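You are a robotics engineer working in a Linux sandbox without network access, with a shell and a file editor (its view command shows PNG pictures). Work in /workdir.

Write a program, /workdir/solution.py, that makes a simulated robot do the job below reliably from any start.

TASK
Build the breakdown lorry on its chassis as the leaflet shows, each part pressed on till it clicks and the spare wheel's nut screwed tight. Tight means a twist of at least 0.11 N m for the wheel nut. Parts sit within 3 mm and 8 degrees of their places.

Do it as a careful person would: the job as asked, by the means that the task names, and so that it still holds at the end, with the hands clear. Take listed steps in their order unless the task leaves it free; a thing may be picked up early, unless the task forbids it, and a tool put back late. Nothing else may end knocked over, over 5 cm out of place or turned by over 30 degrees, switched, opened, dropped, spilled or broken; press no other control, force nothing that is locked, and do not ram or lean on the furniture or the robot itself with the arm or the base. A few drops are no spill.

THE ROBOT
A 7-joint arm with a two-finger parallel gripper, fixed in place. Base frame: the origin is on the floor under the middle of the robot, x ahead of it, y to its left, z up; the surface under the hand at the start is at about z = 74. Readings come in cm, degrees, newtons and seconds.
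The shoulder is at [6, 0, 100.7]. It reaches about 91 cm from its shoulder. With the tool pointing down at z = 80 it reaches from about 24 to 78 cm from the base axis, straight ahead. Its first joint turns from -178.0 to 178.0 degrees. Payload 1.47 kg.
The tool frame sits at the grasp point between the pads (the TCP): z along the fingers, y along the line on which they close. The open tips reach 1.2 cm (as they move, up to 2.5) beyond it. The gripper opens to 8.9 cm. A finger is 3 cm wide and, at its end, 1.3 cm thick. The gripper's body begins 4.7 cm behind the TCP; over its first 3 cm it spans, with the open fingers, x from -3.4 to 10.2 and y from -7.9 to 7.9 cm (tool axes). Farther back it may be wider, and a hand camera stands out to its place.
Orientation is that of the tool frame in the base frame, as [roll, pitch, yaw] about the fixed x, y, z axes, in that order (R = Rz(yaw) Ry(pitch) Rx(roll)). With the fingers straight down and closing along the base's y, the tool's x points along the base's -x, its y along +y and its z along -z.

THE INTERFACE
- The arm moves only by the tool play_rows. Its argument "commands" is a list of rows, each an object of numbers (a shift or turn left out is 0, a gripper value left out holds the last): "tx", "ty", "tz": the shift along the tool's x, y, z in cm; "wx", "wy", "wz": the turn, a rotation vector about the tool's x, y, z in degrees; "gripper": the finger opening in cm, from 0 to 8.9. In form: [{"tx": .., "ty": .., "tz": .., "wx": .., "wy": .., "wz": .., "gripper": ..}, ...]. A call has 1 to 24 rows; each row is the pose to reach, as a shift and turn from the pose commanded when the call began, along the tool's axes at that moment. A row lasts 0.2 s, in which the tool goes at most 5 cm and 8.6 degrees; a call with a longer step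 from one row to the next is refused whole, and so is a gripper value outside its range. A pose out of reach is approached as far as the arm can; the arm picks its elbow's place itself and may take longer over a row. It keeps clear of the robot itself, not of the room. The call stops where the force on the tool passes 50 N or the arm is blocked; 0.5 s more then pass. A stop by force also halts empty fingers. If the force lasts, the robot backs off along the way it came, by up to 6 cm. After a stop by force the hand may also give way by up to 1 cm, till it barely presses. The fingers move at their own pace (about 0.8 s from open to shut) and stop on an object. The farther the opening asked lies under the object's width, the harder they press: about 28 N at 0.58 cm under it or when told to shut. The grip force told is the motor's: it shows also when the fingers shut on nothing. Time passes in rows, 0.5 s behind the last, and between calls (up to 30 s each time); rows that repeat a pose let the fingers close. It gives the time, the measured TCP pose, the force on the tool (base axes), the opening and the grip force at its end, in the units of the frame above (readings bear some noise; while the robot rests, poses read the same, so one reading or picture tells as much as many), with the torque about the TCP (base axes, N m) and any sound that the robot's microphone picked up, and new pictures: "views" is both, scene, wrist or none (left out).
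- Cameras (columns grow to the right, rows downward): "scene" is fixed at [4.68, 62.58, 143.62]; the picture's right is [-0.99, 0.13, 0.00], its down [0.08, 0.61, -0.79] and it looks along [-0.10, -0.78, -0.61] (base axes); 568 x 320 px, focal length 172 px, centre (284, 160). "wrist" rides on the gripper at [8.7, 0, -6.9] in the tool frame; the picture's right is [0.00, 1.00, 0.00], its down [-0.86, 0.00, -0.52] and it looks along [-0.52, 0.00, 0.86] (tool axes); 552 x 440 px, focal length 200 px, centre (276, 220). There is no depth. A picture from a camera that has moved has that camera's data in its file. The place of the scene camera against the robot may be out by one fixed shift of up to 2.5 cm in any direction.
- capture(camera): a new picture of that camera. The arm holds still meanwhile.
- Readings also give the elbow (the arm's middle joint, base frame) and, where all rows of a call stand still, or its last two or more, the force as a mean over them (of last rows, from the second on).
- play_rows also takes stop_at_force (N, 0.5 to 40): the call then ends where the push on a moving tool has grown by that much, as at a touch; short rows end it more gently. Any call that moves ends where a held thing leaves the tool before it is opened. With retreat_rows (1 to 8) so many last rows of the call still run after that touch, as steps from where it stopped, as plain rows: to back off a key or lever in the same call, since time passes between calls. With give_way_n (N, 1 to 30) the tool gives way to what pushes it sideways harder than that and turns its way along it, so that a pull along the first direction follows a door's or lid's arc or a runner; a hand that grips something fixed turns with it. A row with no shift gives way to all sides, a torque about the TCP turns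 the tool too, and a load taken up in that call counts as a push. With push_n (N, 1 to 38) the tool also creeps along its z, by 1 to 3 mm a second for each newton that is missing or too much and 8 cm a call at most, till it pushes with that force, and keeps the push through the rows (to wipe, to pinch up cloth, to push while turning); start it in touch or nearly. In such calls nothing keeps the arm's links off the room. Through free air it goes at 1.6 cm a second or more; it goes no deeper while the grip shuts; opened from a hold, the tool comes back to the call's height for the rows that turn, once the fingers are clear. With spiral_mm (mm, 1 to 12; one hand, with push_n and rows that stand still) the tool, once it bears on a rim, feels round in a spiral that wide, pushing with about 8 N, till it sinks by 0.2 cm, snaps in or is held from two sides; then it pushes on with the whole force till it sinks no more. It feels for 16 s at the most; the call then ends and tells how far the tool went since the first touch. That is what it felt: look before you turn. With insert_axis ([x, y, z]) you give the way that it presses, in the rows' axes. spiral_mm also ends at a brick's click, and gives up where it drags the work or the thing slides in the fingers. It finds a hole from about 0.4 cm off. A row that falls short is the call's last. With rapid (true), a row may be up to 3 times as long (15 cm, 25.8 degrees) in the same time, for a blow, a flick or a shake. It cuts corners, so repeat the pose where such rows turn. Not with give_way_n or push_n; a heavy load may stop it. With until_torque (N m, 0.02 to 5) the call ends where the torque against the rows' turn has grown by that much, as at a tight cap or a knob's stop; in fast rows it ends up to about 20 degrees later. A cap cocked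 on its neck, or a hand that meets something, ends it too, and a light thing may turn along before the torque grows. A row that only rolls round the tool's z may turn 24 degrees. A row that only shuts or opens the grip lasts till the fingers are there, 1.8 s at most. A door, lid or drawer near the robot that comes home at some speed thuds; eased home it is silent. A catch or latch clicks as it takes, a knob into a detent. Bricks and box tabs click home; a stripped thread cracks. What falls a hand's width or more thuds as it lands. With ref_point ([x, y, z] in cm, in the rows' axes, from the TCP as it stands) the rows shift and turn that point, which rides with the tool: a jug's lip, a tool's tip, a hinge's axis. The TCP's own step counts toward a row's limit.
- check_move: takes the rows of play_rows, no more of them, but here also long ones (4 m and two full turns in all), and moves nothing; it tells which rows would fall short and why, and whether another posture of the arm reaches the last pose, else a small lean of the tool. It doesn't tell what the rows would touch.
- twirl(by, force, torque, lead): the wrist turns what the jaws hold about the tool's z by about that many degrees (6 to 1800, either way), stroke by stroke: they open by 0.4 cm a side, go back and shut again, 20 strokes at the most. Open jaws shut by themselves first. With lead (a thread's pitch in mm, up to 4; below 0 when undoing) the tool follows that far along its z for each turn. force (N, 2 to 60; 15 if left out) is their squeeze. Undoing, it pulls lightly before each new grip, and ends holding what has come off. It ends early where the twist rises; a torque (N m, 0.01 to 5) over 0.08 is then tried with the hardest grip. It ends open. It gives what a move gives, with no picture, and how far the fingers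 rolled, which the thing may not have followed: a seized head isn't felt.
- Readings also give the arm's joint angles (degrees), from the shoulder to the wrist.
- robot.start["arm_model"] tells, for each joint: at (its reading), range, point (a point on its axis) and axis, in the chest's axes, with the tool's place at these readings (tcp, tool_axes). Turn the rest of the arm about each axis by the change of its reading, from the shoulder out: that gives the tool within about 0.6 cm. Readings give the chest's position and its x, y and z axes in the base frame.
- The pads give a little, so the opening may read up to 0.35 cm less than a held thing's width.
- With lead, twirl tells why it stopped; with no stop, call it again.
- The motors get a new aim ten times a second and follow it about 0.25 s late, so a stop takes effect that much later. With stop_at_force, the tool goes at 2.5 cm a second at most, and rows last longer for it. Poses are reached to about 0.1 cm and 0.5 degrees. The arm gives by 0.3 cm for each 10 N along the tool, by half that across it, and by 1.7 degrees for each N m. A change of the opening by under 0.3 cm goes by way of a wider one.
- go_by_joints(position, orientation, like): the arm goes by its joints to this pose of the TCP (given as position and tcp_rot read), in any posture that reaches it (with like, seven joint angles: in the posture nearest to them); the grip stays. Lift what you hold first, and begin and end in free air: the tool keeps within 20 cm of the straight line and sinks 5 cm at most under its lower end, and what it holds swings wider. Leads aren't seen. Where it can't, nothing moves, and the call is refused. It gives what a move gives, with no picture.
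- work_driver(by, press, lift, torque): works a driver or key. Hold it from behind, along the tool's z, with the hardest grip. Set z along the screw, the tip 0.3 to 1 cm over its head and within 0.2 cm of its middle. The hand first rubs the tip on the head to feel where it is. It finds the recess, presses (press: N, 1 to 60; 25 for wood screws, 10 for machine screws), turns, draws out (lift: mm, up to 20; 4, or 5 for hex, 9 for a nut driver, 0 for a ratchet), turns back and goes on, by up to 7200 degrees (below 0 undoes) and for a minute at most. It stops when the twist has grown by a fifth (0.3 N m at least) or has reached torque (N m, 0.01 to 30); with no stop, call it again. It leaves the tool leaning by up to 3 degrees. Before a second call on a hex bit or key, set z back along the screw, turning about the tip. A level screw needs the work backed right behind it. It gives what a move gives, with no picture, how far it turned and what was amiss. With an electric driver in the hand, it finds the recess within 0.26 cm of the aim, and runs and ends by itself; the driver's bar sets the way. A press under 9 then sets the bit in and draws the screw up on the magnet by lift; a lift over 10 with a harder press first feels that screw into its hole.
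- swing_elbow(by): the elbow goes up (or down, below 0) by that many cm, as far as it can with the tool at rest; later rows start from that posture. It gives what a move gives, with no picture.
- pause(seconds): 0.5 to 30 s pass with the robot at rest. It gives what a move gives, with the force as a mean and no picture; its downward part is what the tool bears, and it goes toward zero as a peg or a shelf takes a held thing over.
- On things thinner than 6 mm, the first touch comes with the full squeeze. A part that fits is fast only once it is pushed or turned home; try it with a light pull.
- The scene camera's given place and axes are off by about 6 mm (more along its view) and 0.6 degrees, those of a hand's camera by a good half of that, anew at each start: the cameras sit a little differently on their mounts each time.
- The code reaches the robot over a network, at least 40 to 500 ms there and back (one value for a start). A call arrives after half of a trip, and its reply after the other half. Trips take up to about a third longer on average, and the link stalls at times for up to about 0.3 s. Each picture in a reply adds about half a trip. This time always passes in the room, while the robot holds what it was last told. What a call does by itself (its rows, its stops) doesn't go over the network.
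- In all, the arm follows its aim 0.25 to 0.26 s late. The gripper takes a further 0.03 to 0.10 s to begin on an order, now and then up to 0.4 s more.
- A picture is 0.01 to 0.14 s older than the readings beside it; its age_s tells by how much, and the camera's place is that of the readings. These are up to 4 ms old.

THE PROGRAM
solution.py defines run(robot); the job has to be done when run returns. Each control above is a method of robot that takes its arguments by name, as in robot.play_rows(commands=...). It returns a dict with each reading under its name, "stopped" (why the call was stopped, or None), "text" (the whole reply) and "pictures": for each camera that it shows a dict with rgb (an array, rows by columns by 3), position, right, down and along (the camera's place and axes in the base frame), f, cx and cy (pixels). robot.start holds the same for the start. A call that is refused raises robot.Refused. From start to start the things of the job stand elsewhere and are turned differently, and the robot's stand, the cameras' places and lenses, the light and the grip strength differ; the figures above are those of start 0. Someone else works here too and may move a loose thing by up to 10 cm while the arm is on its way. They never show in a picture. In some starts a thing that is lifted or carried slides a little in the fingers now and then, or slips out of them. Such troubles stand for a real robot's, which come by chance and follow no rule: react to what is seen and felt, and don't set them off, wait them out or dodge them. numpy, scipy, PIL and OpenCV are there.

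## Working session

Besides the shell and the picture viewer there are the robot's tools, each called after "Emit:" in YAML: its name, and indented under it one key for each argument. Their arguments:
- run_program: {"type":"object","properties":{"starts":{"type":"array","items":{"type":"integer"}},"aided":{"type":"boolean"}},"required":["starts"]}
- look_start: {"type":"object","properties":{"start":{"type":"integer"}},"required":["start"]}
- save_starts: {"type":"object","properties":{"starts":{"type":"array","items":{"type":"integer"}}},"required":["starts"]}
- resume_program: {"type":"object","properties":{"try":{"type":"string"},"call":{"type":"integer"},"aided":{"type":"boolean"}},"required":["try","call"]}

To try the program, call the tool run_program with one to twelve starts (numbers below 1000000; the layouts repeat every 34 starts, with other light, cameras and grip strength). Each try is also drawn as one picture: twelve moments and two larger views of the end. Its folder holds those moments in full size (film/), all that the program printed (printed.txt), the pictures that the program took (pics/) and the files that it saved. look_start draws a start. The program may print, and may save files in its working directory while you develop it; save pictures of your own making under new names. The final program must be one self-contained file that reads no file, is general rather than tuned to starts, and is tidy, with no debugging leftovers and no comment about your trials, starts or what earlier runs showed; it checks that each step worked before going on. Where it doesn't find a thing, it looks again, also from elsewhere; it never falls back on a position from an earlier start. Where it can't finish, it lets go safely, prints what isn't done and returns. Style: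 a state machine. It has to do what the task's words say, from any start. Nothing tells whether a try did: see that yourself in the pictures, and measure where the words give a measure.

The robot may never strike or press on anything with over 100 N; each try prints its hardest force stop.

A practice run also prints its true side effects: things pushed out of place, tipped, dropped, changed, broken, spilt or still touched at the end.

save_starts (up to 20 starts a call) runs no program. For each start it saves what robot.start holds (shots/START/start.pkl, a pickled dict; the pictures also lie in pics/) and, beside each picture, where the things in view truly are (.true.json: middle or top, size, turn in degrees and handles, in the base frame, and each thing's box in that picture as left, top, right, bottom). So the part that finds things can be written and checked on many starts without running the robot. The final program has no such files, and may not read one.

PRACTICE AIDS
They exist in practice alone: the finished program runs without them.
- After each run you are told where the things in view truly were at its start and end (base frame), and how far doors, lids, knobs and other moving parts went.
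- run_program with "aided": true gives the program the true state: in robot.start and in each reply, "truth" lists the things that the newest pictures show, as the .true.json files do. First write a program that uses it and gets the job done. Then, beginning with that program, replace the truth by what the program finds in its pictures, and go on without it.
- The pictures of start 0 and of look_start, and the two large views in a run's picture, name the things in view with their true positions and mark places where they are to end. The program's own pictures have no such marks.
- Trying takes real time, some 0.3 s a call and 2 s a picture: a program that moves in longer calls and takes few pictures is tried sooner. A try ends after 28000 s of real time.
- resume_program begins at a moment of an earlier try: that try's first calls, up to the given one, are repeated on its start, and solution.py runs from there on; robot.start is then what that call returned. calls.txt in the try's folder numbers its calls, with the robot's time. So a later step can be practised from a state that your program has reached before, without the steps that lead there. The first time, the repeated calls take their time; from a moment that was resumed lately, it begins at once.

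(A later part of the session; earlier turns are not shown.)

View /workdir/dev/lay_a.png

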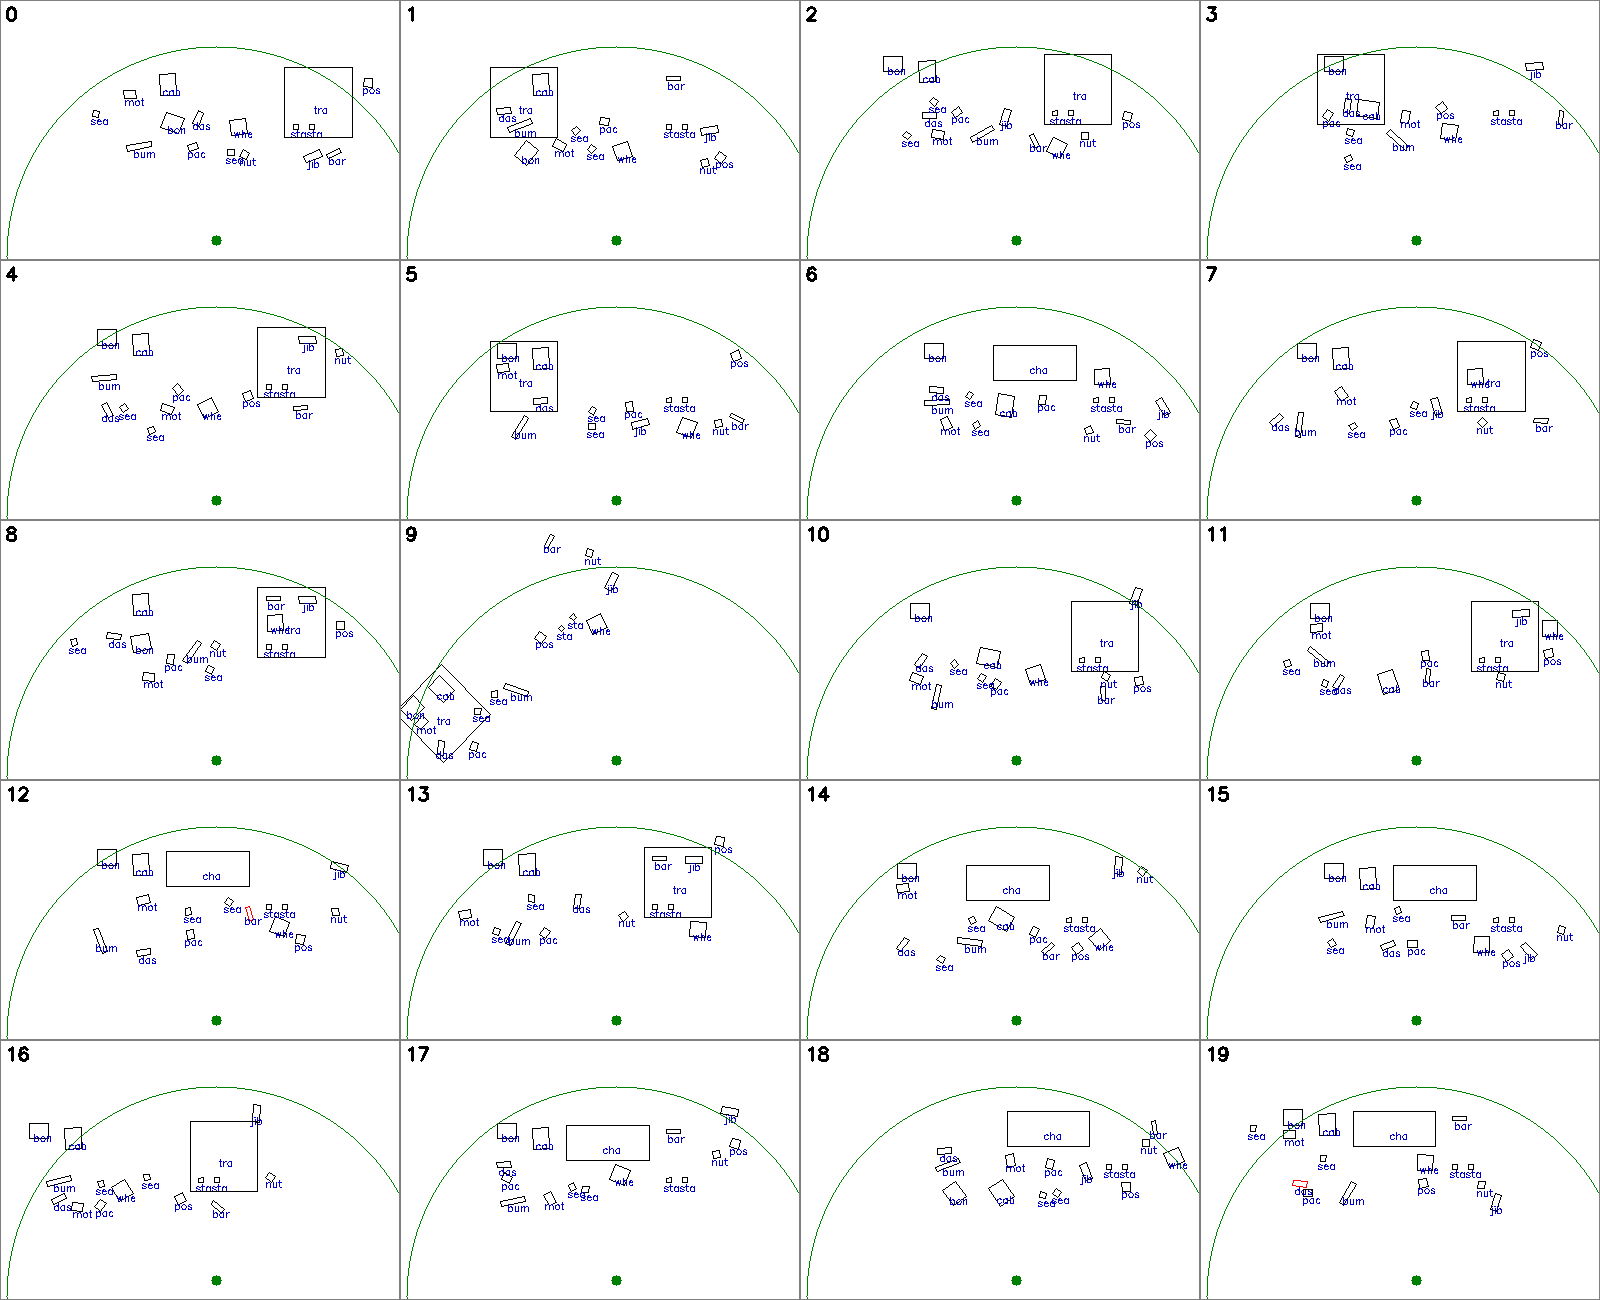

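View /workdir/dev/lay_b.png

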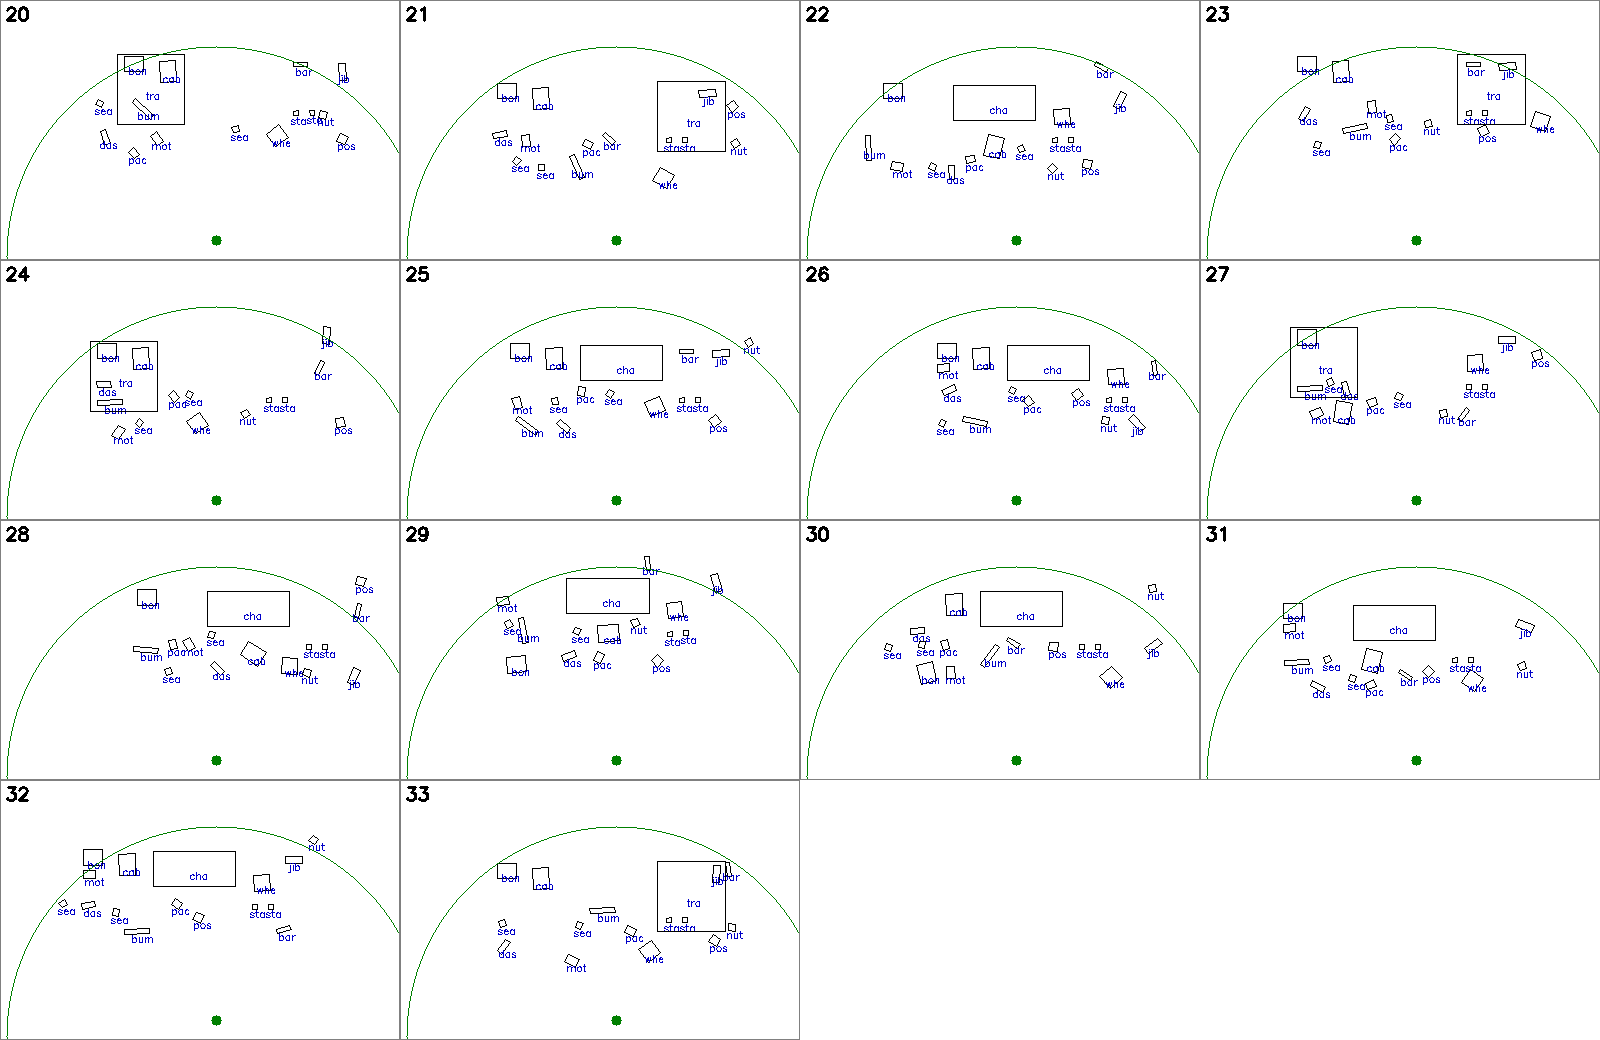

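```bash
cd /workdir; cat > dev/base.py <<'E'
import numpy as np, pickle, time, os, sys
from scipy.spatial.transform import Rotation as Rot
def rpy(a): return Rot.from_euler('xyz',a,degrees=True).as_matrix()
def Rz(d): return rpy([0,0,d])
def Ry(d): return rpy([0,d,0])
def Rx(d): return rpy([d,0,0])
DOWN=rpy([180,0,180])
CAMP=np.array([8.7,0,-6.9])
class Arm:
    def __init__(s,robot):
        s.r=robot; s.last=robot.start; s.p=np.array(s.last['position'],float); s.R=rpy(s.last['tcp_rot']); s.log=[]
    def sync(s):
        s.p=np.array(s.last['position'],float); s.R=rpy(s.last['tcp_rot'])
    def go(s,p,R=None,g=None,step=4.0,rot=8.0,hold=2,**kw):
        R=s.R if R is None else R; p=np.array(p,float)
        while True:
            d=s.R.T@(p-s.p); w=Rot.from_matrix(s.R.T@R).as_rotvec(degrees=True)
            n=max(1,int(np.ceil(max(np.linalg.norm(d)/step,np.linalg.norm(w)/rot))))
            m=min(n,24-hold); rows=[]
            for i in list(range(1,m+1))+([m]*hold if m==n else []):
                f=i/n; row=dict(zip(('tx','ty','tz','wx','wy','wz'),map(float,np.r_[d*f,w*f])))
                if g is not None: row['gripper']=g
                rows.append(row)
            s.last=s.r.play_rows(commands=rows,**(kw if m==n else {}))
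            f=m/n; s.p=s.p+s.R@d*f; s.R=s.R@Rot.from_rotvec(w*f,degrees=True).as_matrix()
            if s.last['stopped'] or np.linalg.norm(s.p-s.last['position'])>0.8:
                print('STOP',s.last['text']); s.sync(); break
            if m==n: break
        return s.last
    def look(s,tag,cam,R):
        r=s.go(np.array(cam)-R@CAMP,R,views='wrist')
        s.keep(tag,r); return r
    def keep(s,tag,r):
        s.log.append((tag,r)); print(tag,r['position'],r['tcp_rot'],r['joint angles'])
    def save(s):
        pickle.dump(s.log,open('log.pkl','wb'))
E
cat dev/base.py > solution.py; cat >> solution.py <<'E'
def run(robot):
    print(os.getcwd(), os.listdir('.'), sys.version, os.cpu_count())
    print(robot.start.get('truth'))
    a=Arm(robot)
    a.go([45,-7,105],DOWN)
    for i,(cam,pit) in enumerate([([60,-7,112],-30),([66,-7,106],-30),([68,-17,102],-30),([68,3,102],-30),([68,-7,102],-30),([70,-7,112],-10)]):
        r=a.look('leaf%d'%i,cam,Ry(pit*0.0+ (0 if pit==-30 else 10))@DOWN)
    print(r['text']); print(r.keys())
    for i,(cam,pit) in enumerate([([57,-7,102],31),([57,-15,96],31),([57,1,96],31),([57,-7,96],31)]):
        r=a.look('cha%d'%i,cam,Ry(pit)@DOWN)
    print(r['truth'])
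    a.save()
E
```

```text
(no output)
```

Emit:
run_program:
  starts: [6]
  aided: true

```text
start 6: the program ran to its end; ended at 19 s after 11 calls; force stops 0; side effects: none; picture: runs/004_start6/film.png
truly, at the start (base frame, cm): spare wheel middle [51.8, -32.0, 75.4], turned -87.0 degrees; drive motor middle [34.5, 25.8, 75.4], turned 21.0 degrees; lorry bonnet middle [61.3, 30.5, 76.3], turned -90.0 degrees; front bumper middle [42.3, 29.2, 75.2], turned 2.0 degrees; dashboard middle [46.8, 29.4, 76.3], turned -3.0 degrees; lorry seat middle [34.0, 14.6, 76.0], turned -143.0 degrees; lorry seat middle [44.8, 17.2, 76.4], turned 51.0 degrees; lorry cab middle [41.1, 4.0, 77.7], turned -98.0 degrees; battery pack middle [43.2, -9.8, 75.3], turned -92.0 degrees; exhaust stack middle [43.0, -29.5, 78.3], turned -89.0 degrees; exhaust stack middle [43.0, -35.5, 78.3], turned -90.0 degrees; crane post middle [30.1, -49.9, 76.3], turned -134.0 degrees; crane jib middle [40.7, -54.5, 77.9], turned 31.0 degrees; light bar middle [35.0, -39.9, 74.9], turned 178.0 degrees; wheel nut middle [31.9, -26.9, 74.7], turned -70.0 degrees; lorry chassis middle [57.0, -7.0, 78.9], turned -90.0 degrees
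truly, at the end (base frame, cm): spare wheel middle [51.8, -32.0, 75.4], turned -87.0 degrees; drive motor middle [34.5, 25.8, 75.4], turned 21.0 degrees; lorry bonnet middle [61.3, 30.5, 76.3], turned -90.0 degrees; front bumper middle [42.3, 29.2, 75.2], turned 2.0 degrees; dashboard middle [46.8, 29.4, 76.3], turned -3.0 degrees; lorry seat middle [34.0, 14.6, 76.0], turned -143.0 degrees; lorry seat middle [44.8, 17.2, 76.4], turned 51.0 degrees; lorry cab middle [41.1, 4.0, 77.7], turned -98.0 degrees; battery pack middle [43.2, -9.8, 75.3], turned -92.0 degrees; exhaust stack middle [43.0, -29.5, 78.3], turned -89.0 degrees; exhaust stack middle [43.0, -35.5, 78.3], turned -90.0 degrees; crane post middle [30.1, -49.9, 76.3], turned -134.0 degrees; crane jib middle [40.7, -54.5, 77.9], turned 31.0 degrees; lorry chassis middle [57.0, -7.0, 78.9], turned -90.0 degrees; lorry leaflet middle [88.5, -7.5, 87.3], turned -93.0 degrees; crane parts tray middle [52.0, -38.0, 74.6], turned -90.0 degrees
] [151.2, -69.7, -104.0, 41.7, -58.7, 126.4, -165.5]
cha1 [60.96, -15.35, 85.36] [179.9, -31.0, -180.0] [145.6, -74.5, -107.0, 41.7, -64.0, 121.5, -174.0]
cha2 [60.84, 0.8, 85.62] [180.0, -31.0, -180.0] [150.8, -74.4, -101.4, 54.0, -57.4, 118.5, -153.4]
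cha3 [60.87, -7.12, 85.62] [179.9, -31.0, -180.0] [145.9, -74.1, -102.8, 51.5, -60.4, 120.0, -161.9]
[{'name': 'spare wheel', 'centre': [51.8, -32.0, 75.4], 'size': [5.8, 5.8, 2.0], 'yaw': -87.0, 'tilt': 0, 'foot_top_z': [74.4, 76.4]}, {'name': 'drive motor', 'centre': [34.5, 25.8, 75.4], 'size': [4.4, 3.0, 2.9], 'yaw': 21.0, 'tilt': 0, 'foot_top_z': [74.0, 76.9]}, {'name': 'lorry bonnet', 'centre': [61.3, 30.5, 76.3], 'size': [7.0, 5.8, 3.8], 'yaw': -90.0, 'tilt': 0, 'foot_top_z': [74.4, 78.2]}, {'name': 'front bumper', 'centre': [42.3, 29.2, 75.2], 'size': [1.9, 9.2, 1.6], 'yaw': 2.0, 'tilt': 0, 'foot_top_z': [74.4, 76.0]}, {'name': 'dashboard', 'centre': [46.8, 29.4, 76.3], 'size': [2.1, 5.2, 3.8], 'yaw': -3.0, 'tilt': 0, 'foot_top_z': [74.4, 78.2]}, {'name': 'lorry seat', 'centre': [34.0, 14.6, 76.0], 'size': [2.2, 2.4, 4.0], 'yaw': -143.0, 'tilt': 0, 'foot_top_z': [74.0, 78.0]}, {'name': 'lorry seat', 'centre': [44.8, 17.2, 76.4], 'size': [2.2, 2.4, 4.0], 'yaw': 51.0, 'tilt': 0, 'foot_top_z': [74.4, 78.4]}, {'name': 'lorry cab', 'centre': [41.1, 4.0, 77.7], 'size': [6.0, 7.8, 7.4], 'yaw': -98.0, 'tilt': 0, 'foot_top_z': [74.0, 81.4]}, {'name': 'battery pack', 'centre': [43.2, -9.8, 75.3], 'size': [2.6, 3.4, 2.6], 'yaw': -92.0, 'tilt': 0, 'foot_top_z': [74.0, 76.6]}, {'name': 'exhaust stack', 'centre': [43.0, -29.5, 78.3], 'size': [1.8, 1.8, 7.8], 'yaw': -89.0, 'tilt': 0, 'foot_top_z': [74.4, 82.2]}, {'name': 'exhaust stack', 'centre': [43.0, -35.5, 78.3], 'size': [1.8, 1.8, 7.8], 'yaw': -90.0, 'tilt': 0, 'foot_top_z': [74.4, 82.2]}, {'name': 'crane post', 'centre': [30.1, -49.9, 76.3], 'size': [3.2, 3.2, 4.6], 'yaw': -134.0, 'tilt': 0, 'foot_top_z': [74.0, 78.6]}, {'name': 'crane jib', 'centre': [40.7, -54.5, 77.9], 'size': [6.3, 2.6, 7.9], 'yaw': 31.0, 'tilt': 0, 'foot_top_z':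 [74.0, 81.9]}, {'name': 'lorry chassis', 'centre': [57.0, -7.0, 78.9], 'size': [30.6, 13.0, 9.8], 'yaw': -90.0, 'tilt': 0, 'foot_top_z': [74.0, 83.8]}, {'name': 'lorry leaflet', 'centre': [88.5, -7.5, 87.3], 'size': [42.0, 19.3, 26.5], 'yaw': -93.0, 'tilt': 0, 'foot_top_z': [74.0, 100.5]}, {'name': 'crane parts tray', 'centre': [52.0, -38.0, 74.6], 'size': [25.0, 26.0, 1.2], 'yaw': -90.0, 'tilt': 0, 'foot_top_z': [74.0, 75.2]}]
```

```bash
cd /workdir; ls -R runs/004_start6; cat runs/004_start6/printed.txt | cut -c1-400; cat runs/004_start6/calls.txt | cut -c1-300
```

```text
runs/004_start6:
calls.txt
film
film.png
log.pkl
pics
printed.txt
solution.py

runs/004_start6/film:
00_0s.png
01_0s.png
02_6s.png
03_6s.png
04_6s.png
05_11s.png
06_11s.png
07_17s.png
08_17s.png
09_17s.png
10_19s.png
11_19s.png

runs/004_start6/pics:
000_scene.json
000_scene.png
000_wrist.json
000_wrist.png
002_wrist.json
002_wrist.png
003_wrist.json
003_wrist.png
005_wrist.json
005_wrist.png
006_wrist.json
006_wrist.png
007_wrist.json
007_wrist.png
008_wrist.json
008_wrist.png
010_wrist.json
010_wrist.png
011_wrist.json
011_wrist.png
012_wrist.json
012_wrist.png
014_wrist.json
014_wrist.png
/workdir/runs/004_start6 ['.link', 'solution.py', 'printed.txt', 'pics'] 3.13.15 (main, Aug  5 2026, 12:25:43) [GCC 15.3.0] 2
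[{'name': 'spare wheel', 'centre': [51.8, -32.0, 75.4], 'size': [5.8, 5.8, 2.0], 'yaw': -87.0, 'tilt': 0, 'foot_top_z': [74.4, 76.4]}, {'name': 'drive motor', 'centre': [34.5, 25.8, 75.4], 'size': [4.4, 3.0, 2.9], 'yaw': 21.0, 'tilt': 0, 'foot_top_z': [74.0, 76.9]}, {'name': 'lorry bonnet', 'centre': [61.3, 30.5, 76.3], 'size': [7.0, 5.8, 3.8], 'yaw': -90.0, 'tilt': 0, 'foot_top_z': [74.4, 78.2]},
leaf0 [68.85, -7.01, 105.0] [180.0, 0.0, 179.9] [144.6, -52.1, -107.6, 49.6, -50.4, 102.5, -167.4]
STOP t: 5.7
position: [73.35, -7.01, 100.29]
tcp_rot: [179.7, 0.2, 180.0]
ft_force: [-0.8, 0.3, 0.4]
ft_torque: [-0.02, -0.01, 0.03]
finger_gap: 8.88
finger_force: 0.2
joint angles: [162.9, -63.4, -115.5, 22.7, -56.6, 105.1, -175.9]
elbow: [33.32, -3.36, 111.54]
out of reach, approached as far as the arm can: row 3 (row 3: joint 7 at its end (1 is at the shoulder); short by 1.9 cm and 0.0 degrees)
joints allow a turn about the tool's z of: [350.0, 0.0]
chest position: [-0.0, -0.01, 100.7]
chest axes: [[1.0, 0.0001, 0.0], [-0.0001, 1.0, 0.0], [0.0, 0.0, 1.0]]
leaf1 [73.35, -7.01, 100.29] [179.7, 0.2, 180.0] [162.9, -63.4, -115.5, 22.7, -56.6, 105.1, -175.9]
STOP t: 6.9
position: [73.74, -8.59, 99.35]
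tcp_rot: [-179.6, 0.6, 180.0]
ft_force: [0.0, -1.2, -0.2]
ft_torque: [0.03, 0.04, 0.02]
finger_gap: 8.88
finger_force: 0.1
joint angles: [161.0, -64.8, -111.2, 23.7, -61.3, 104.4, -176.3]
elbow: [33.41, -4.33, 111.38]
out of reach, approached as far as the arm can: row 1 (row 1: joint 7 at its end (1 is at the shoulder); short by 2.0 cm and 0.0 degrees)
joints allow a turn about the tool's z of: [350.0, 0.0]
chest position: [0.01, -0.01, 100.7]
chest axes: [[1.0, 0.0, -0.0001], [0.0, 1.0, 0.0], [0.0001, 0.0, 1.0]]
leaf2 [73.74, -8.59, 99.35] [-179.6, 0.6, 180.0] [161.0, -64.8, -111.2, 23.7, -61.3, 104.4, -176.3]
STOP t: 8.8
position: [75.1, -2.75, 97.09]
tcp_rot: [-179.9, 0.7, 179.9]
ft_force: [0.3, -0.3, -0.2]
ft_torque: [-0.02, 0.04, 0.0]
finger_gap: 8.88
finger_force: 0.0
joint angles: [166.9, -67.0, -112.9, 22.4, -60.7, 102.3, -172.0]
elbow: [33.91, -1.67, 110.25]
out of reach, approached as far as the arm can: row 3 (row 3: joint 7 at its end (1 is at the shoulder); short by 3.1 cm and 0.0 degrees)
joints allow a turn about the tool's z of: [350.0, 0.0]
chest position: [-0.0, -0.01, 100.7]
chest axes: [[1.0, 0.0, 0.0], [0.0, 1.0, 0.0], [0.0, 0.0, 1.0]]
leaf3 [75.1, -2.75, 97.09] [-179.9, 0.7, 179.9] [166.9, -67.0, -112.9, 22.4, -60.7, 102.3, -172.0]
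STOP t: 10.1
position: [75.15, -3.08, 96.86]
tcp_rot: [-179.9, 0.6, 179.9]
ft_force: [0.3, -0.4, 0.8]
ft_torque: [0.01, 0.04, -0.01]
finger_gap: 8.88
finger_force: 0.2
joint angles: [167.0, -67.3, -113.3, 21.7, -60.6, 102.3, -172.5]
elbow: [34.12, -1.59, 109.9]
out of reach, approached as far as the arm can: row 1 (row 1: joint 7 at its end (1 is at the shoulder); short by 2.0 cm and 0.0 degrees)
joints allow a turn about the tool's z of: [350.0, 0.0]
chest position: [-0.0, -0.01, 100.7]
chest axes: [[1.0, 0.0, 0.0], [0.0, 1.0, 0.0], [0.0, 0.0, 1.0]]
leaf4 [75.15, -3.08, 96.86] [-179.9, 0.6, 179.9] [167.0, -67.3, -113.3, 21.7, -60.6, 102.3, -172.5]
STOP t: 11.2
position: [75.15, -3.09, 96.88]
tcp_rot: [-179.9, 0.6, 179.9]
ft_force: [-1.3, 0.2, 0.1]
ft_torque: [0.01, 0.01, 0.02]
finger_gap: 8.88
finger_force: 0.0
joint angles: [167.0, -67.3, -113.3, 21.7, -60.6, 102.3, -172.5]
elbow: [34.12, -1.59, 109.9]
out of reach, approached as far as the arm can: row 1 (row 1: the arm is stretched; short by 2.7 cm and 4.0 degrees)
joints allow a turn about the tool's z of: [350.0, 0.0]
chest position: [-0.0, -0.01, 100.7]
chest axes: [[1.0, 0.0, 0.0], [0.0, 1.0, 0.0], [0.0, 0.0, 1.0]]
leaf5 [75.15, -3.09, 96.88] [-179.9, 0.6, 179.9] [167.0, -67.3, -113.3, 21.7, -60.6, 102.3, -172.5]
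t: 11.2
position: [75.15, -3.09, 96.88]
tcp_rot: [-179.9, 0.6, 179.9]
ft_force: [-1.3, 0.2, 0.1]
ft_torque: [0.01, 0.01, 0.02]
finger_gap: 8.88
finger_force: 0.0
joint angles: [167.0, -67.3, -113.3, 21.7, -60.6, 102.3, -172.5]
elbow: [34.12, -1.59, 109.9]
out of reach, approached as far as the arm can: row 1 (row 1: the arm is stretched; short by 2.7 cm and 4.0 degrees)
joints allow a turn about the tool's z of: [350.0, 0.0]
chest position: [-0.0, -0.01, 100.7]
chest axes: [[1.0, 0.0, 0.0], [0.0, 1.0, 0.0], [0.0, 0.0, 1.0]]
dict_keys(['stopped', 'text', 't', 'position', 'tcp_rot', 'ft_force', 'ft_torque', 'finger_gap', 'finger_force', 'joint angles', 'elbow', 'out of reach, approached as far as the arm can', "joints allow a turn about the tool's z of", 'chest position', 'chest axes', 'truth', 'pictures'])
cha0 [60.99, -7.11, 91.51] [179.9, -31.0, -179.9] [151.2, -69.7, -104.0, 41.7, -58.7, 126.4, -165.5]
cha1 [60.96, -15.35, 85.36] [179.9, -31.0, -180.0] [145.6, -74.5, -107.0, 41.7, -64.0, 121.5, -174.0]
cha2 [60.84, 0.8, 85.62] [180.0, -31.0, -180.0] [150.8, -74.4, -101.4, 54.0, -57.4, 118.5, -153.4]
cha3 [60.87, -7.12, 85.62] [179.9, -31.0, -180.0] [145.9, -74.1, -102.8, 51.5, -60.4, 120.0, -161.9]
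[{'name': 'spare wheel', 'centre': [51.8, -32.0, 75.4], 'size': [5.8, 5.8, 2.0], 'yaw': -87.0, 'tilt': 0, 'foot_top_z': [74.4, 76.4]}, {'name': 'drive motor', 'centre': [34.5, 25.8, 75.4], 'size': [4.4, 3.0, 2.9], 'yaw': 21.0, 'tilt': 0, 'foot_top_z': [74.0, 76.9]}, {'name': 'lorry bonnet', 'centre': [61.3, 30.5, 76.3], 'size': [7.0, 5.8, 3.8], 'yaw': -90.0, 'tilt': 0, 'foot_top_z': [74.4, 78.2]},
1 1.9 s play_rows
2 4.2 s play_rows
3 5.7 s play_rows
4 6.9 s play_rows
5 8.8 s play_rows
6 10.1 s play_rows
7 11.2 s play_rows
8 13.3 s play_rows
9 15.1 s play_rows
10 17.2 s play_rows
11 18.9 s play_rows
```

View /workdir/runs/004_start6/film.png

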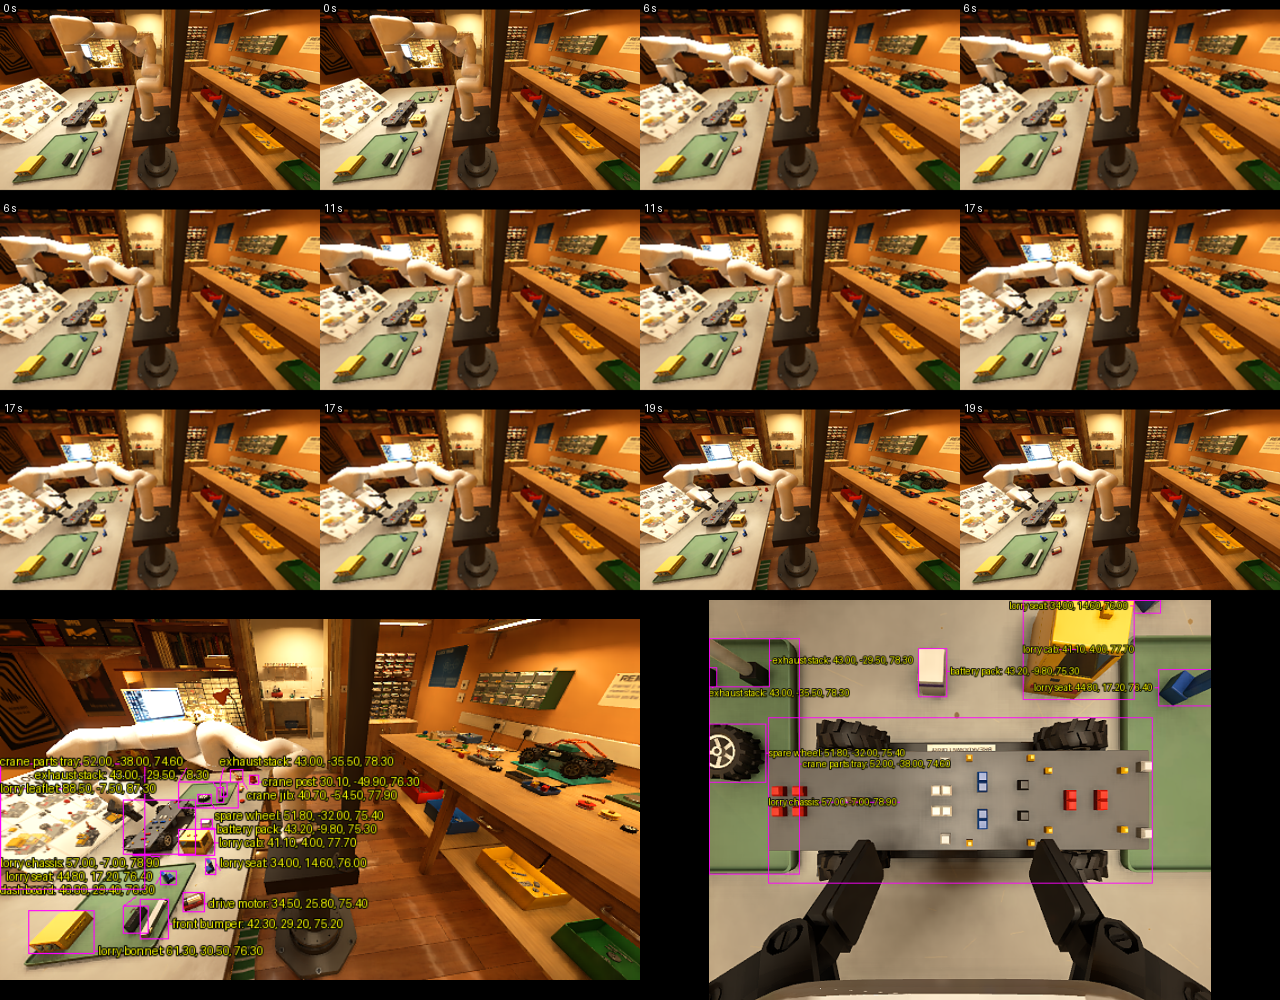

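```bash
cd /workdir; cat > dev/up.py <<'E'
import sys,cv2,numpy as np
# up.py out scale rot file[:x0,y0,x1,y1] ...
out=sys.argv[1]; sc=float(sys.argv[2]); rot=int(sys.argv[3]); ncol=int(sys.argv[4]); ims=[]
for f in sys.argv[5:]:
    box=None
    if ':' in f: f,b=f.split(':'); box=list(map(int,b.split(',')))
    im=cv2.imread(f)
    if box: im=im[box[1]:box[3],box[0]:box[2]]
    im=cv2.resize(im,None,fx=sc,fy=sc,interpolation=cv2.INTER_CUBIC if sc>1 else cv2.INTER_AREA)
    im=np.ascontiguousarray(np.rot90(im,rot))
    cv2.putText(im,f.split('/')[-1][:-4],(3,14),0,0.45,(255,0,255),1)
    ims.append(im)
H=max(i.shape[0] for i in ims); W=max(i.shape[1] for i in ims)
ims=[cv2.copyMakeBorder(i,0,H-i.shape[0],0,W-i.shape[1],0) for i in ims]
while len(ims)%ncol: ims.append(np.zeros_like(ims[0]))
cv2.imwrite(out,np.vstack([np.hstack(ims[i:i+ncol]) for i in range(0,len(ims),ncol)]))
E
python3 dev/up.py dev/v.png 2.5 2 1 runs/004_start6/pics/003_wrist.png
```

```text
(no output)
```

View /workdir/dev/v.png

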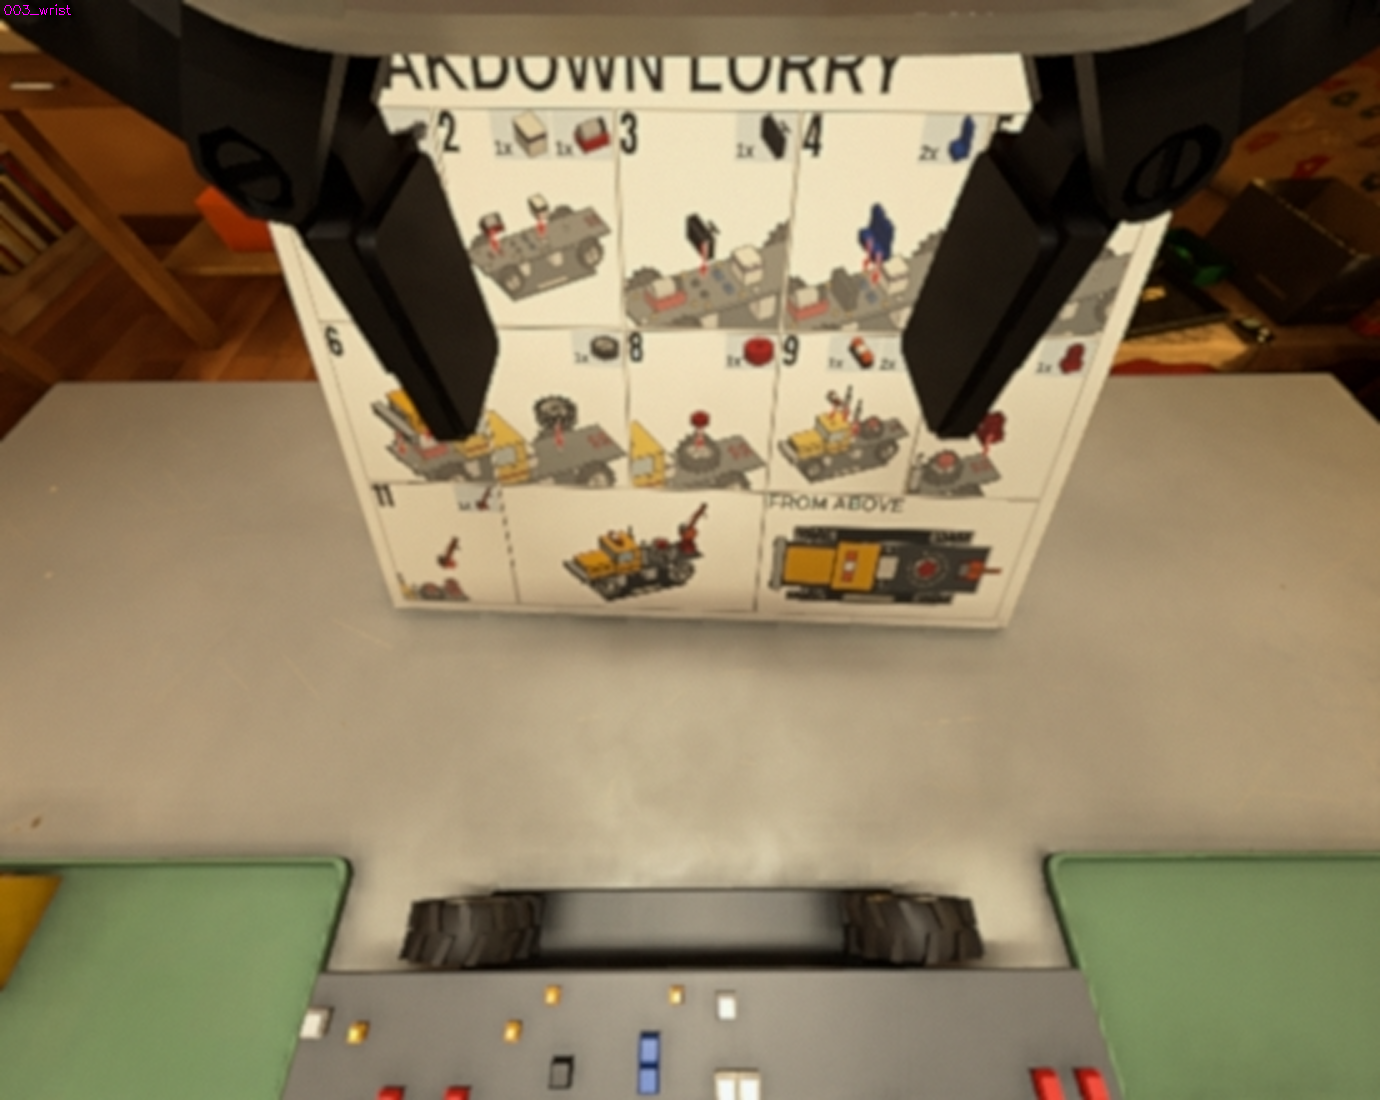

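```bash
cd /workdir; cat > dev/kin0.py <<'E'
import pickle, numpy as np
from scipy.spatial.transform import Rotation as Rot
np.set_printoptions(precision=3,suppress=True,linewidth=150)
for s in (0,1,6,9):
    d=pickle.load(open(f'shots/{s}/start.pkl','rb')); m=d['arm_model']
    P=np.array(m['point']);A=np.array(m['axis']);A/=np.linalg.norm(A,axis=1)[:,None]; q=np.array(m['at']); t=np.array(m['tcp']); T=np.array(m['tool_axes'])
    print(s,q)
    for i in range(7):
        R=Rot.from_rotvec(-A[i]*q[i],degrees=True).as_matrix()
        c=P[i].copy()
        P[i+1:]=(P[i+1:]-c)@R.T+c; A[i+1:]=A[i+1:]@R.T; t=R@(t-c)+c; T=T@R.T
    print(np.c_[P,A]);print(t);print(T)
E
python3 dev/kin0.py; python3 - <<'E'
import pickle
for s in range(34):
    d=pickle.load(open(f'/workdir/shots/{s}/start.pkl','rb')); print(s,d['joint angles'],d['elbow'])
E
```

```text
0 [-36.72  -4.85   2.27 115.53   0.19  69.33 145.43]
[[ 6.     0.     0.     0.     0.     1.   ]
 [ 6.     0.     0.    -0.     1.     0.   ]
 [ 6.006  0.003 29.304  0.     0.     1.   ]
 [11.253 -0.001 29.301 -0.     1.     0.   ]
 [ 3.505 -0.002 63.553  0.    -0.     1.   ]
 [ 3.505 -0.002 63.553 -0.     1.     0.   ]
 [-4.097 -0.004 73.251  0.    -0.     1.   ]]
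[-4.103 -0.005 88.231]
[[-1.  0.  0.]
 [-0. -1. -0.]
 [ 0. -0.  1.]]
1 [  67.18  -16.65  -33.09  119.76   -9.37   74.48 -142.26]
[[ 6.     0.     0.     0.     0.     1.   ]
 [ 6.     0.     0.     0.     1.     0.   ]
 [ 5.996  0.002 29.299 -0.     0.     1.   ]
 [11.248 -0.002 29.299  0.     1.     0.   ]
 [ 3.499  0.005 63.548  0.    -0.     1.   ]
 [ 3.499  0.005 63.548  0.     1.     0.   ]
 [-4.103  0.004 73.252  0.     0.     1.   ]]
[-4.099  0.003 88.232]
[[-1.  0.  0.]
 [-0. -1.  0.]
 [ 0.  0.  1.]]
6 [  75.01  -48.39  -44.46  124.02  -31.66   94.06 -140.55]
[[ 6.     0.     0.     0.     0.     1.   ]
 [ 6.     0.     0.     0.     1.     0.   ]
 [ 6.003  0.003 29.302  0.    -0.     1.   ]
 [11.255 -0.002 29.301 -0.     1.     0.   ]
 [ 3.513 -0.    63.551  0.    -0.     1.   ]
 [ 3.513 -0.    63.551 -0.     1.     0.   ]
 [-4.082 -0.005 73.251  0.     0.     1.   ]]
[-4.079 -0.004 88.231]
[[-1.  0.  0.]
 [-0. -1.  0.]
 [ 0.  0.  1.]]
9 [  75.87  -15.52   -0.5   122.22   -0.14   73.3  -104.58]
[[ 6.     0.     0.     0.     0.     1.   ]
 [ 6.     0.     0.    -0.     1.     0.   ]
 [ 5.994 -0.005 29.3   -0.    -0.     1.   ]
 [11.248  0.005 29.304 -0.     1.    -0.   ]
 [ 3.499  0.005 63.553 -0.     0.     1.   ]
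 [ 3.499  0.005 63.553 -0.     1.    -0.   ]
 [-4.107 -0.002 73.253 -0.     0.     1.   ]]
[-4.109 -0.001 88.233]
[[-1.  0. -0.]
 [-0. -1.  0.]
 [-0.  0.  1.]]
0 [-36.7, -4.8, 2.3, 115.5, 0.2, 69.3, 145.4] [8.46, -1.88, 130.33]
1 [67.2, -16.7, -33.1, 119.8, -9.4, 74.5, -142.3] [6.76, -5.2, 130.06]
2 [-34.3, -20.5, 13.7, 115.1, 4.8, 85.0, 158.1] [1.93, 4.15, 130.13]
3 [67.8, -16.7, -33.4, 114.6, -9.3, 79.6, -142.7] [6.93, -4.83, 130.13]
4 [-36.7, -12.5, -2.7, 114.5, -0.6, 77.9, 140.7] [4.63, 0.51, 130.46]
5 [44.6, 2.3, 1.5, 96.9, -0.1, 80.8, -133.9] [10.59, 4.57, 129.69]
6 [75.0, -48.4, -44.5, 124.0, -31.7, 94.1, -140.6] [4.65, -19.75, 122.77]
7 [-43.8, -14.0, 17.3, 123.8, 4.4, 69.6, 151.5] [5.45, 2.6, 130.52]
8 [-36.3, -12.4, -3.9, 112.8, -0.8, 79.6, 140.1] [4.82, 0.24, 130.45]
9 [75.9, -15.5, -0.5, 122.2, -0.1, 73.3, -104.6] [5.36, -2.94, 130.47]
10 [-24.3, -11.3, -21.6, 104.1, -4.1, 86.5, 134.8] [4.14, -1.36, 130.35]
11 [-48.6, -20.1, 0.2, 117.9, 0.1, 82.1, 131.5] [2.51, 3.69, 130.14]
12 [-43.0, -16.0, 23.4, 116.2, 6.4, 78.6, 158.3] [4.91, 3.84, 130.04]
13 [-59.1, 2.3, 13.1, 101.9, -0.5, 75.9, 134.1] [10.53, -4.78, 129.76]
14 [66.5, -34.9, -32.4, 125.4, -17.9, 85.3, -139.5] [3.24, -13.21, 127.62]
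15 [-98.0, -44.3, 51.8, 116.9, 33.4, 93.4, 126.6] [12.65, 17.37, 123.79]
16 [67.9, -39.4, -38.3, 127.8, -23.3, 85.4, -141.5] [3.25, -15.5, 125.7]
17 [-34.2, -24.7, 15.6, 127.7, 6.7, 76.3, 158.5] [0.34, 5.33, 129.56]
18 [71.9, -53.5, -57.3, 125.3, -42.5, 90.6, -151.5] [3.52, -22.3, 120.32]
19 [91.2, -37.1, -63.5, 121.1, -33.3, 79.6, -139.9] [11.33, -15.49, 125.58]
20 [49.6, -18.7, -11.4, 117.5, -3.7, 80.9, -140.5] [3.84, -4.13, 129.98]
21 [-45.8, -9.1, 19.5, 102.2, 3.0, 86.4, 153.3] [7.43, 1.26, 130.53]
22 [49.2, -11.4, -15.2, 114.7, -3.1, 76.3, -144.9] [6.29, -1.35, 130.33]
23 [-45.4, -9.4, 20.3, 102.5, 3.3, 86.4, 154.4] [7.46, 1.45, 130.16]
24 [51.4, -15.9, 0.7, 123.1, 0.2, 72.8, -127.9] [4.22, -2.31, 130.13]
25 [89.6, -35.5, -62.5, 114.7, -31.2, 84.4, -144.4] [10.57, -15.15, 125.85]
26 [78.7, -54.5, -42.9, 123.7, -34.3, 100.0, -136.4] [5.35, -21.76, 120.64]
27 [38.3, 1.5, 2.1, 103.9, -0.1, 74.6, -139.6] [10.42, 3.87, 129.89]
28 [-40.5, -12.9, 6.0, 115.4, 1.4, 77.4, 145.1] [5.1, 1.33, 130.3]
29 [99.2, -51.1, -56.8, 104.5, -42.3, 104.8, -137.6] [13.74, -20.34, 121.26]
30 [88.2, -59.9, -65.6, 111.3, -52.8, 98.7, -150.9] [10.33, -24.33, 117.35]
31 [75.6, -46.6, -58.0, 115.0, -38.2, 93.3, -154.7] [5.51, -19.76, 123.09]
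32 [69.6, -35.0, -31.1, 117.9, -17.2, 93.0, -137.6] [4.11, -13.04, 127.03]
33 [-29.7, -14.0, -11.9, 109.2, -2.9, 84.5, 139.1] [3.33, 0.12, 130.71]
```

```bash
cd /workdir; cat > dev/base.py <<'E'
import numpy as np, pickle, time, os, sys, cv2
from scipy.spatial.transform import Rotation as Rot
np.set_printoptions(precision=2,suppress=True,linewidth=170)
def rpy(a): return Rot.from_euler('xyz',a,degrees=True).as_matrix()
def Rz(d): return rpy([0,0,d])
def Ry(d): return rpy([0,d,0])
def Rx(d): return rpy([d,0,0])
def down(yaw): return rpy([180,0,yaw])
def rod(w): return cv2.Rodrigues(np.asarray(w,float))[0]
def logm(R): return Rot.from_matrix(R).as_rotvec()
DOWN=rpy([180,0,180])
CAMP=np.array([8.7,0,-6.9])
JP=np.array([[6,0,0],[6,0,0],[6,0,29.3],[11.25,0,29.3],[3.5,0,63.55],[3.5,0,63.55],[-4.1,0,73.25]])+[0,0,100.7]
JA=np.array([[0,0,1],[0,1,0]]*3+[[0,0,1]],float)
TCP0=np.array([-4.1,0,88.23+100.7]); TR0=np.diag([-1.,-1,1])
LIM=np.array([[-175,175],[-116,118],[-175,175],[-3,181],[-175,175],[-95,178],[-175,175]],float)
def fk(q):
    R=np.eye(3);t=np.zeros(3);P=[];A=[]
    for i in range(7):
        P.append(R@JP[i]+t);A.append(R@JA[i]); r=rod(JA[i]*np.radians(q[i]))
        t=t+R@(JP[i]-r@JP[i]);R=R@r
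    return R@TCP0+t,R@TR0,np.array(P),np.array(A)
def ik(p,R,q=None):
    az=np.degrees(np.arctan2(p[1],p[0]-6))
    if q is None:
        yaw=np.degrees(np.arctan2(R[1,0],R[0,0])) if abs(R[2,0])<.7 else np.degrees(np.arctan2(R[0,1],-R[1,1]))
        q=np.array([az,10,0,90,0,80,(az-yaw+180)%360-180.])
    q=np.array(q,float)
    for it in range(80):
        t,T,P,A=fk(q); e=np.r_[p-t,30*logm(R@T.T)]
        if np.linalg.norm(e)<0.01: return q
        J=np.c_[np.cross(A,t-P),30*A].T*[1,1,.3,1,1,1,1]
        dq=np.degrees(J.T@np.linalg.solve(J@J.T+4*np.eye(6),e))*[1,1,.3,1,1,1,1]
        q=np.clip(q+dq/max(1,np.abs(dq).max()/20),LIM[:,0]+4,LIM[:,1]-4)
    return None
def tip(g): return 1.2+np.sqrt(5.5**2-(3.5465-(8.89-g)/2)**2)-4.204
class Arm:
    def __init__(s,robot):
        s.r=robot; s.last=robot.start; s.sync(); s.log=[]
    def sync(s):
        s.p=np.array(s.last['position'],float); s.R=rpy(s.last['tcp_rot'])
    def go(s,p,R=None,g=None,step=4.0,rot=8.0,hold=2,**kw):
        R=s.R if R is None else R; p=np.array(p,float)
        while True:
            d=s.R.T@(p-s.p); w=Rot.from_matrix(s.R.T@R).as_rotvec(degrees=True)
            n=max(1,int(np.ceil(max(np.linalg.norm(d)/step,np.linalg.norm(w)/rot))))
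            m=min(n,24-hold); rows=[]
            for i in list(range(1,m+1))+([m]*hold if m==n else []):
                f=i/n; row=dict(zip(('tx','ty','tz','wx','wy','wz'),map(float,np.r_[d*f,w*f])))
                if g is not None: row['gripper']=g
                rows.append(row)
            s.last=s.r.play_rows(commands=rows,**(kw if m==n else {k:v for k,v in kw.items() if k!='views'}))
            f=m/n; s.p=s.p+s.R@d*f; s.R=s.R@Rot.from_rotvec(w*f,degrees=True).as_matrix()
            if s.last['stopped'] or np.linalg.norm(s.p-s.last['position'])>0.8:
                print('STOP',s.last['text'][:900].replace('\n',' | ')); s.sync(); break
            if m==n: break
        return s.last
    def jump(s,p,R):
        q=ik(np.array(p,float),R)
        if q is None: print('no ik',p); return False
        try: s.last=s.r.go_by_joints(position=list(map(float,p)),orientation=list(map(float,Rot.from_matrix(R).as_euler('xyz',degrees=True))),like=list(map(float,q)))
        except s.r.Refused as e: print('refused',e); return False
        s.p=np.array(p,float); s.R=R
        print('jump',q,s.last['joint angles'],np.array(s.last['position'])-p,np.degrees(logm(R.T@rpy(s.last['tcp_rot']))),s.last['t'])
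        return True
    def look(s,tag,cam,R,**kw):
        r=s.go(np.array(cam)-R@CAMP,R,views='wrist',**kw)
        s.keep(tag,r); return r
    def keep(s,tag,r):
        s.log.append((tag,r)); print(tag,r['t'],r['position'],r['tcp_rot'],r['joint angles'])
    def save(s):
        pickle.dump(s.log,open('log.pkl','wb'))
E
cat dev/base.py > solution.py; cat >> solution.py <<'E'
def run(robot):
    a=Arm(robot)
    R=Ry(-24)@DOWN
    a.jump([55,-7,105],DOWN@Rz(20))
    n=Rz(-3)@np.array([-.82,0,.57]); u=Rz(-3)@np.array([.57,0,.82]); l=Rz(-3)@np.array([0,1,0]); c=np.array([88.5,-7.5,87.3])
    R=Rz(-3)@R
    a.go(c+n*30-R@CAMP,R)
    a.look('all',c+n*26+u*4,R)
    for v in (12,1):
        for h in ((15,5,-5,-15) if v>5 else (-15,-5,5,15)):
            a.look('leaf',c+n*16+u*v+l*h,R)
    R2=Rz(-3)@Ry(-10)@DOWN
    for h in (14,0,-14):
        a.look('leaf',c+n*15.5+u*(-4)+l*h,R)
    a.go(c+n*30-R@CAMP,R)
    a.save()
E
```

```text
(no output)
```

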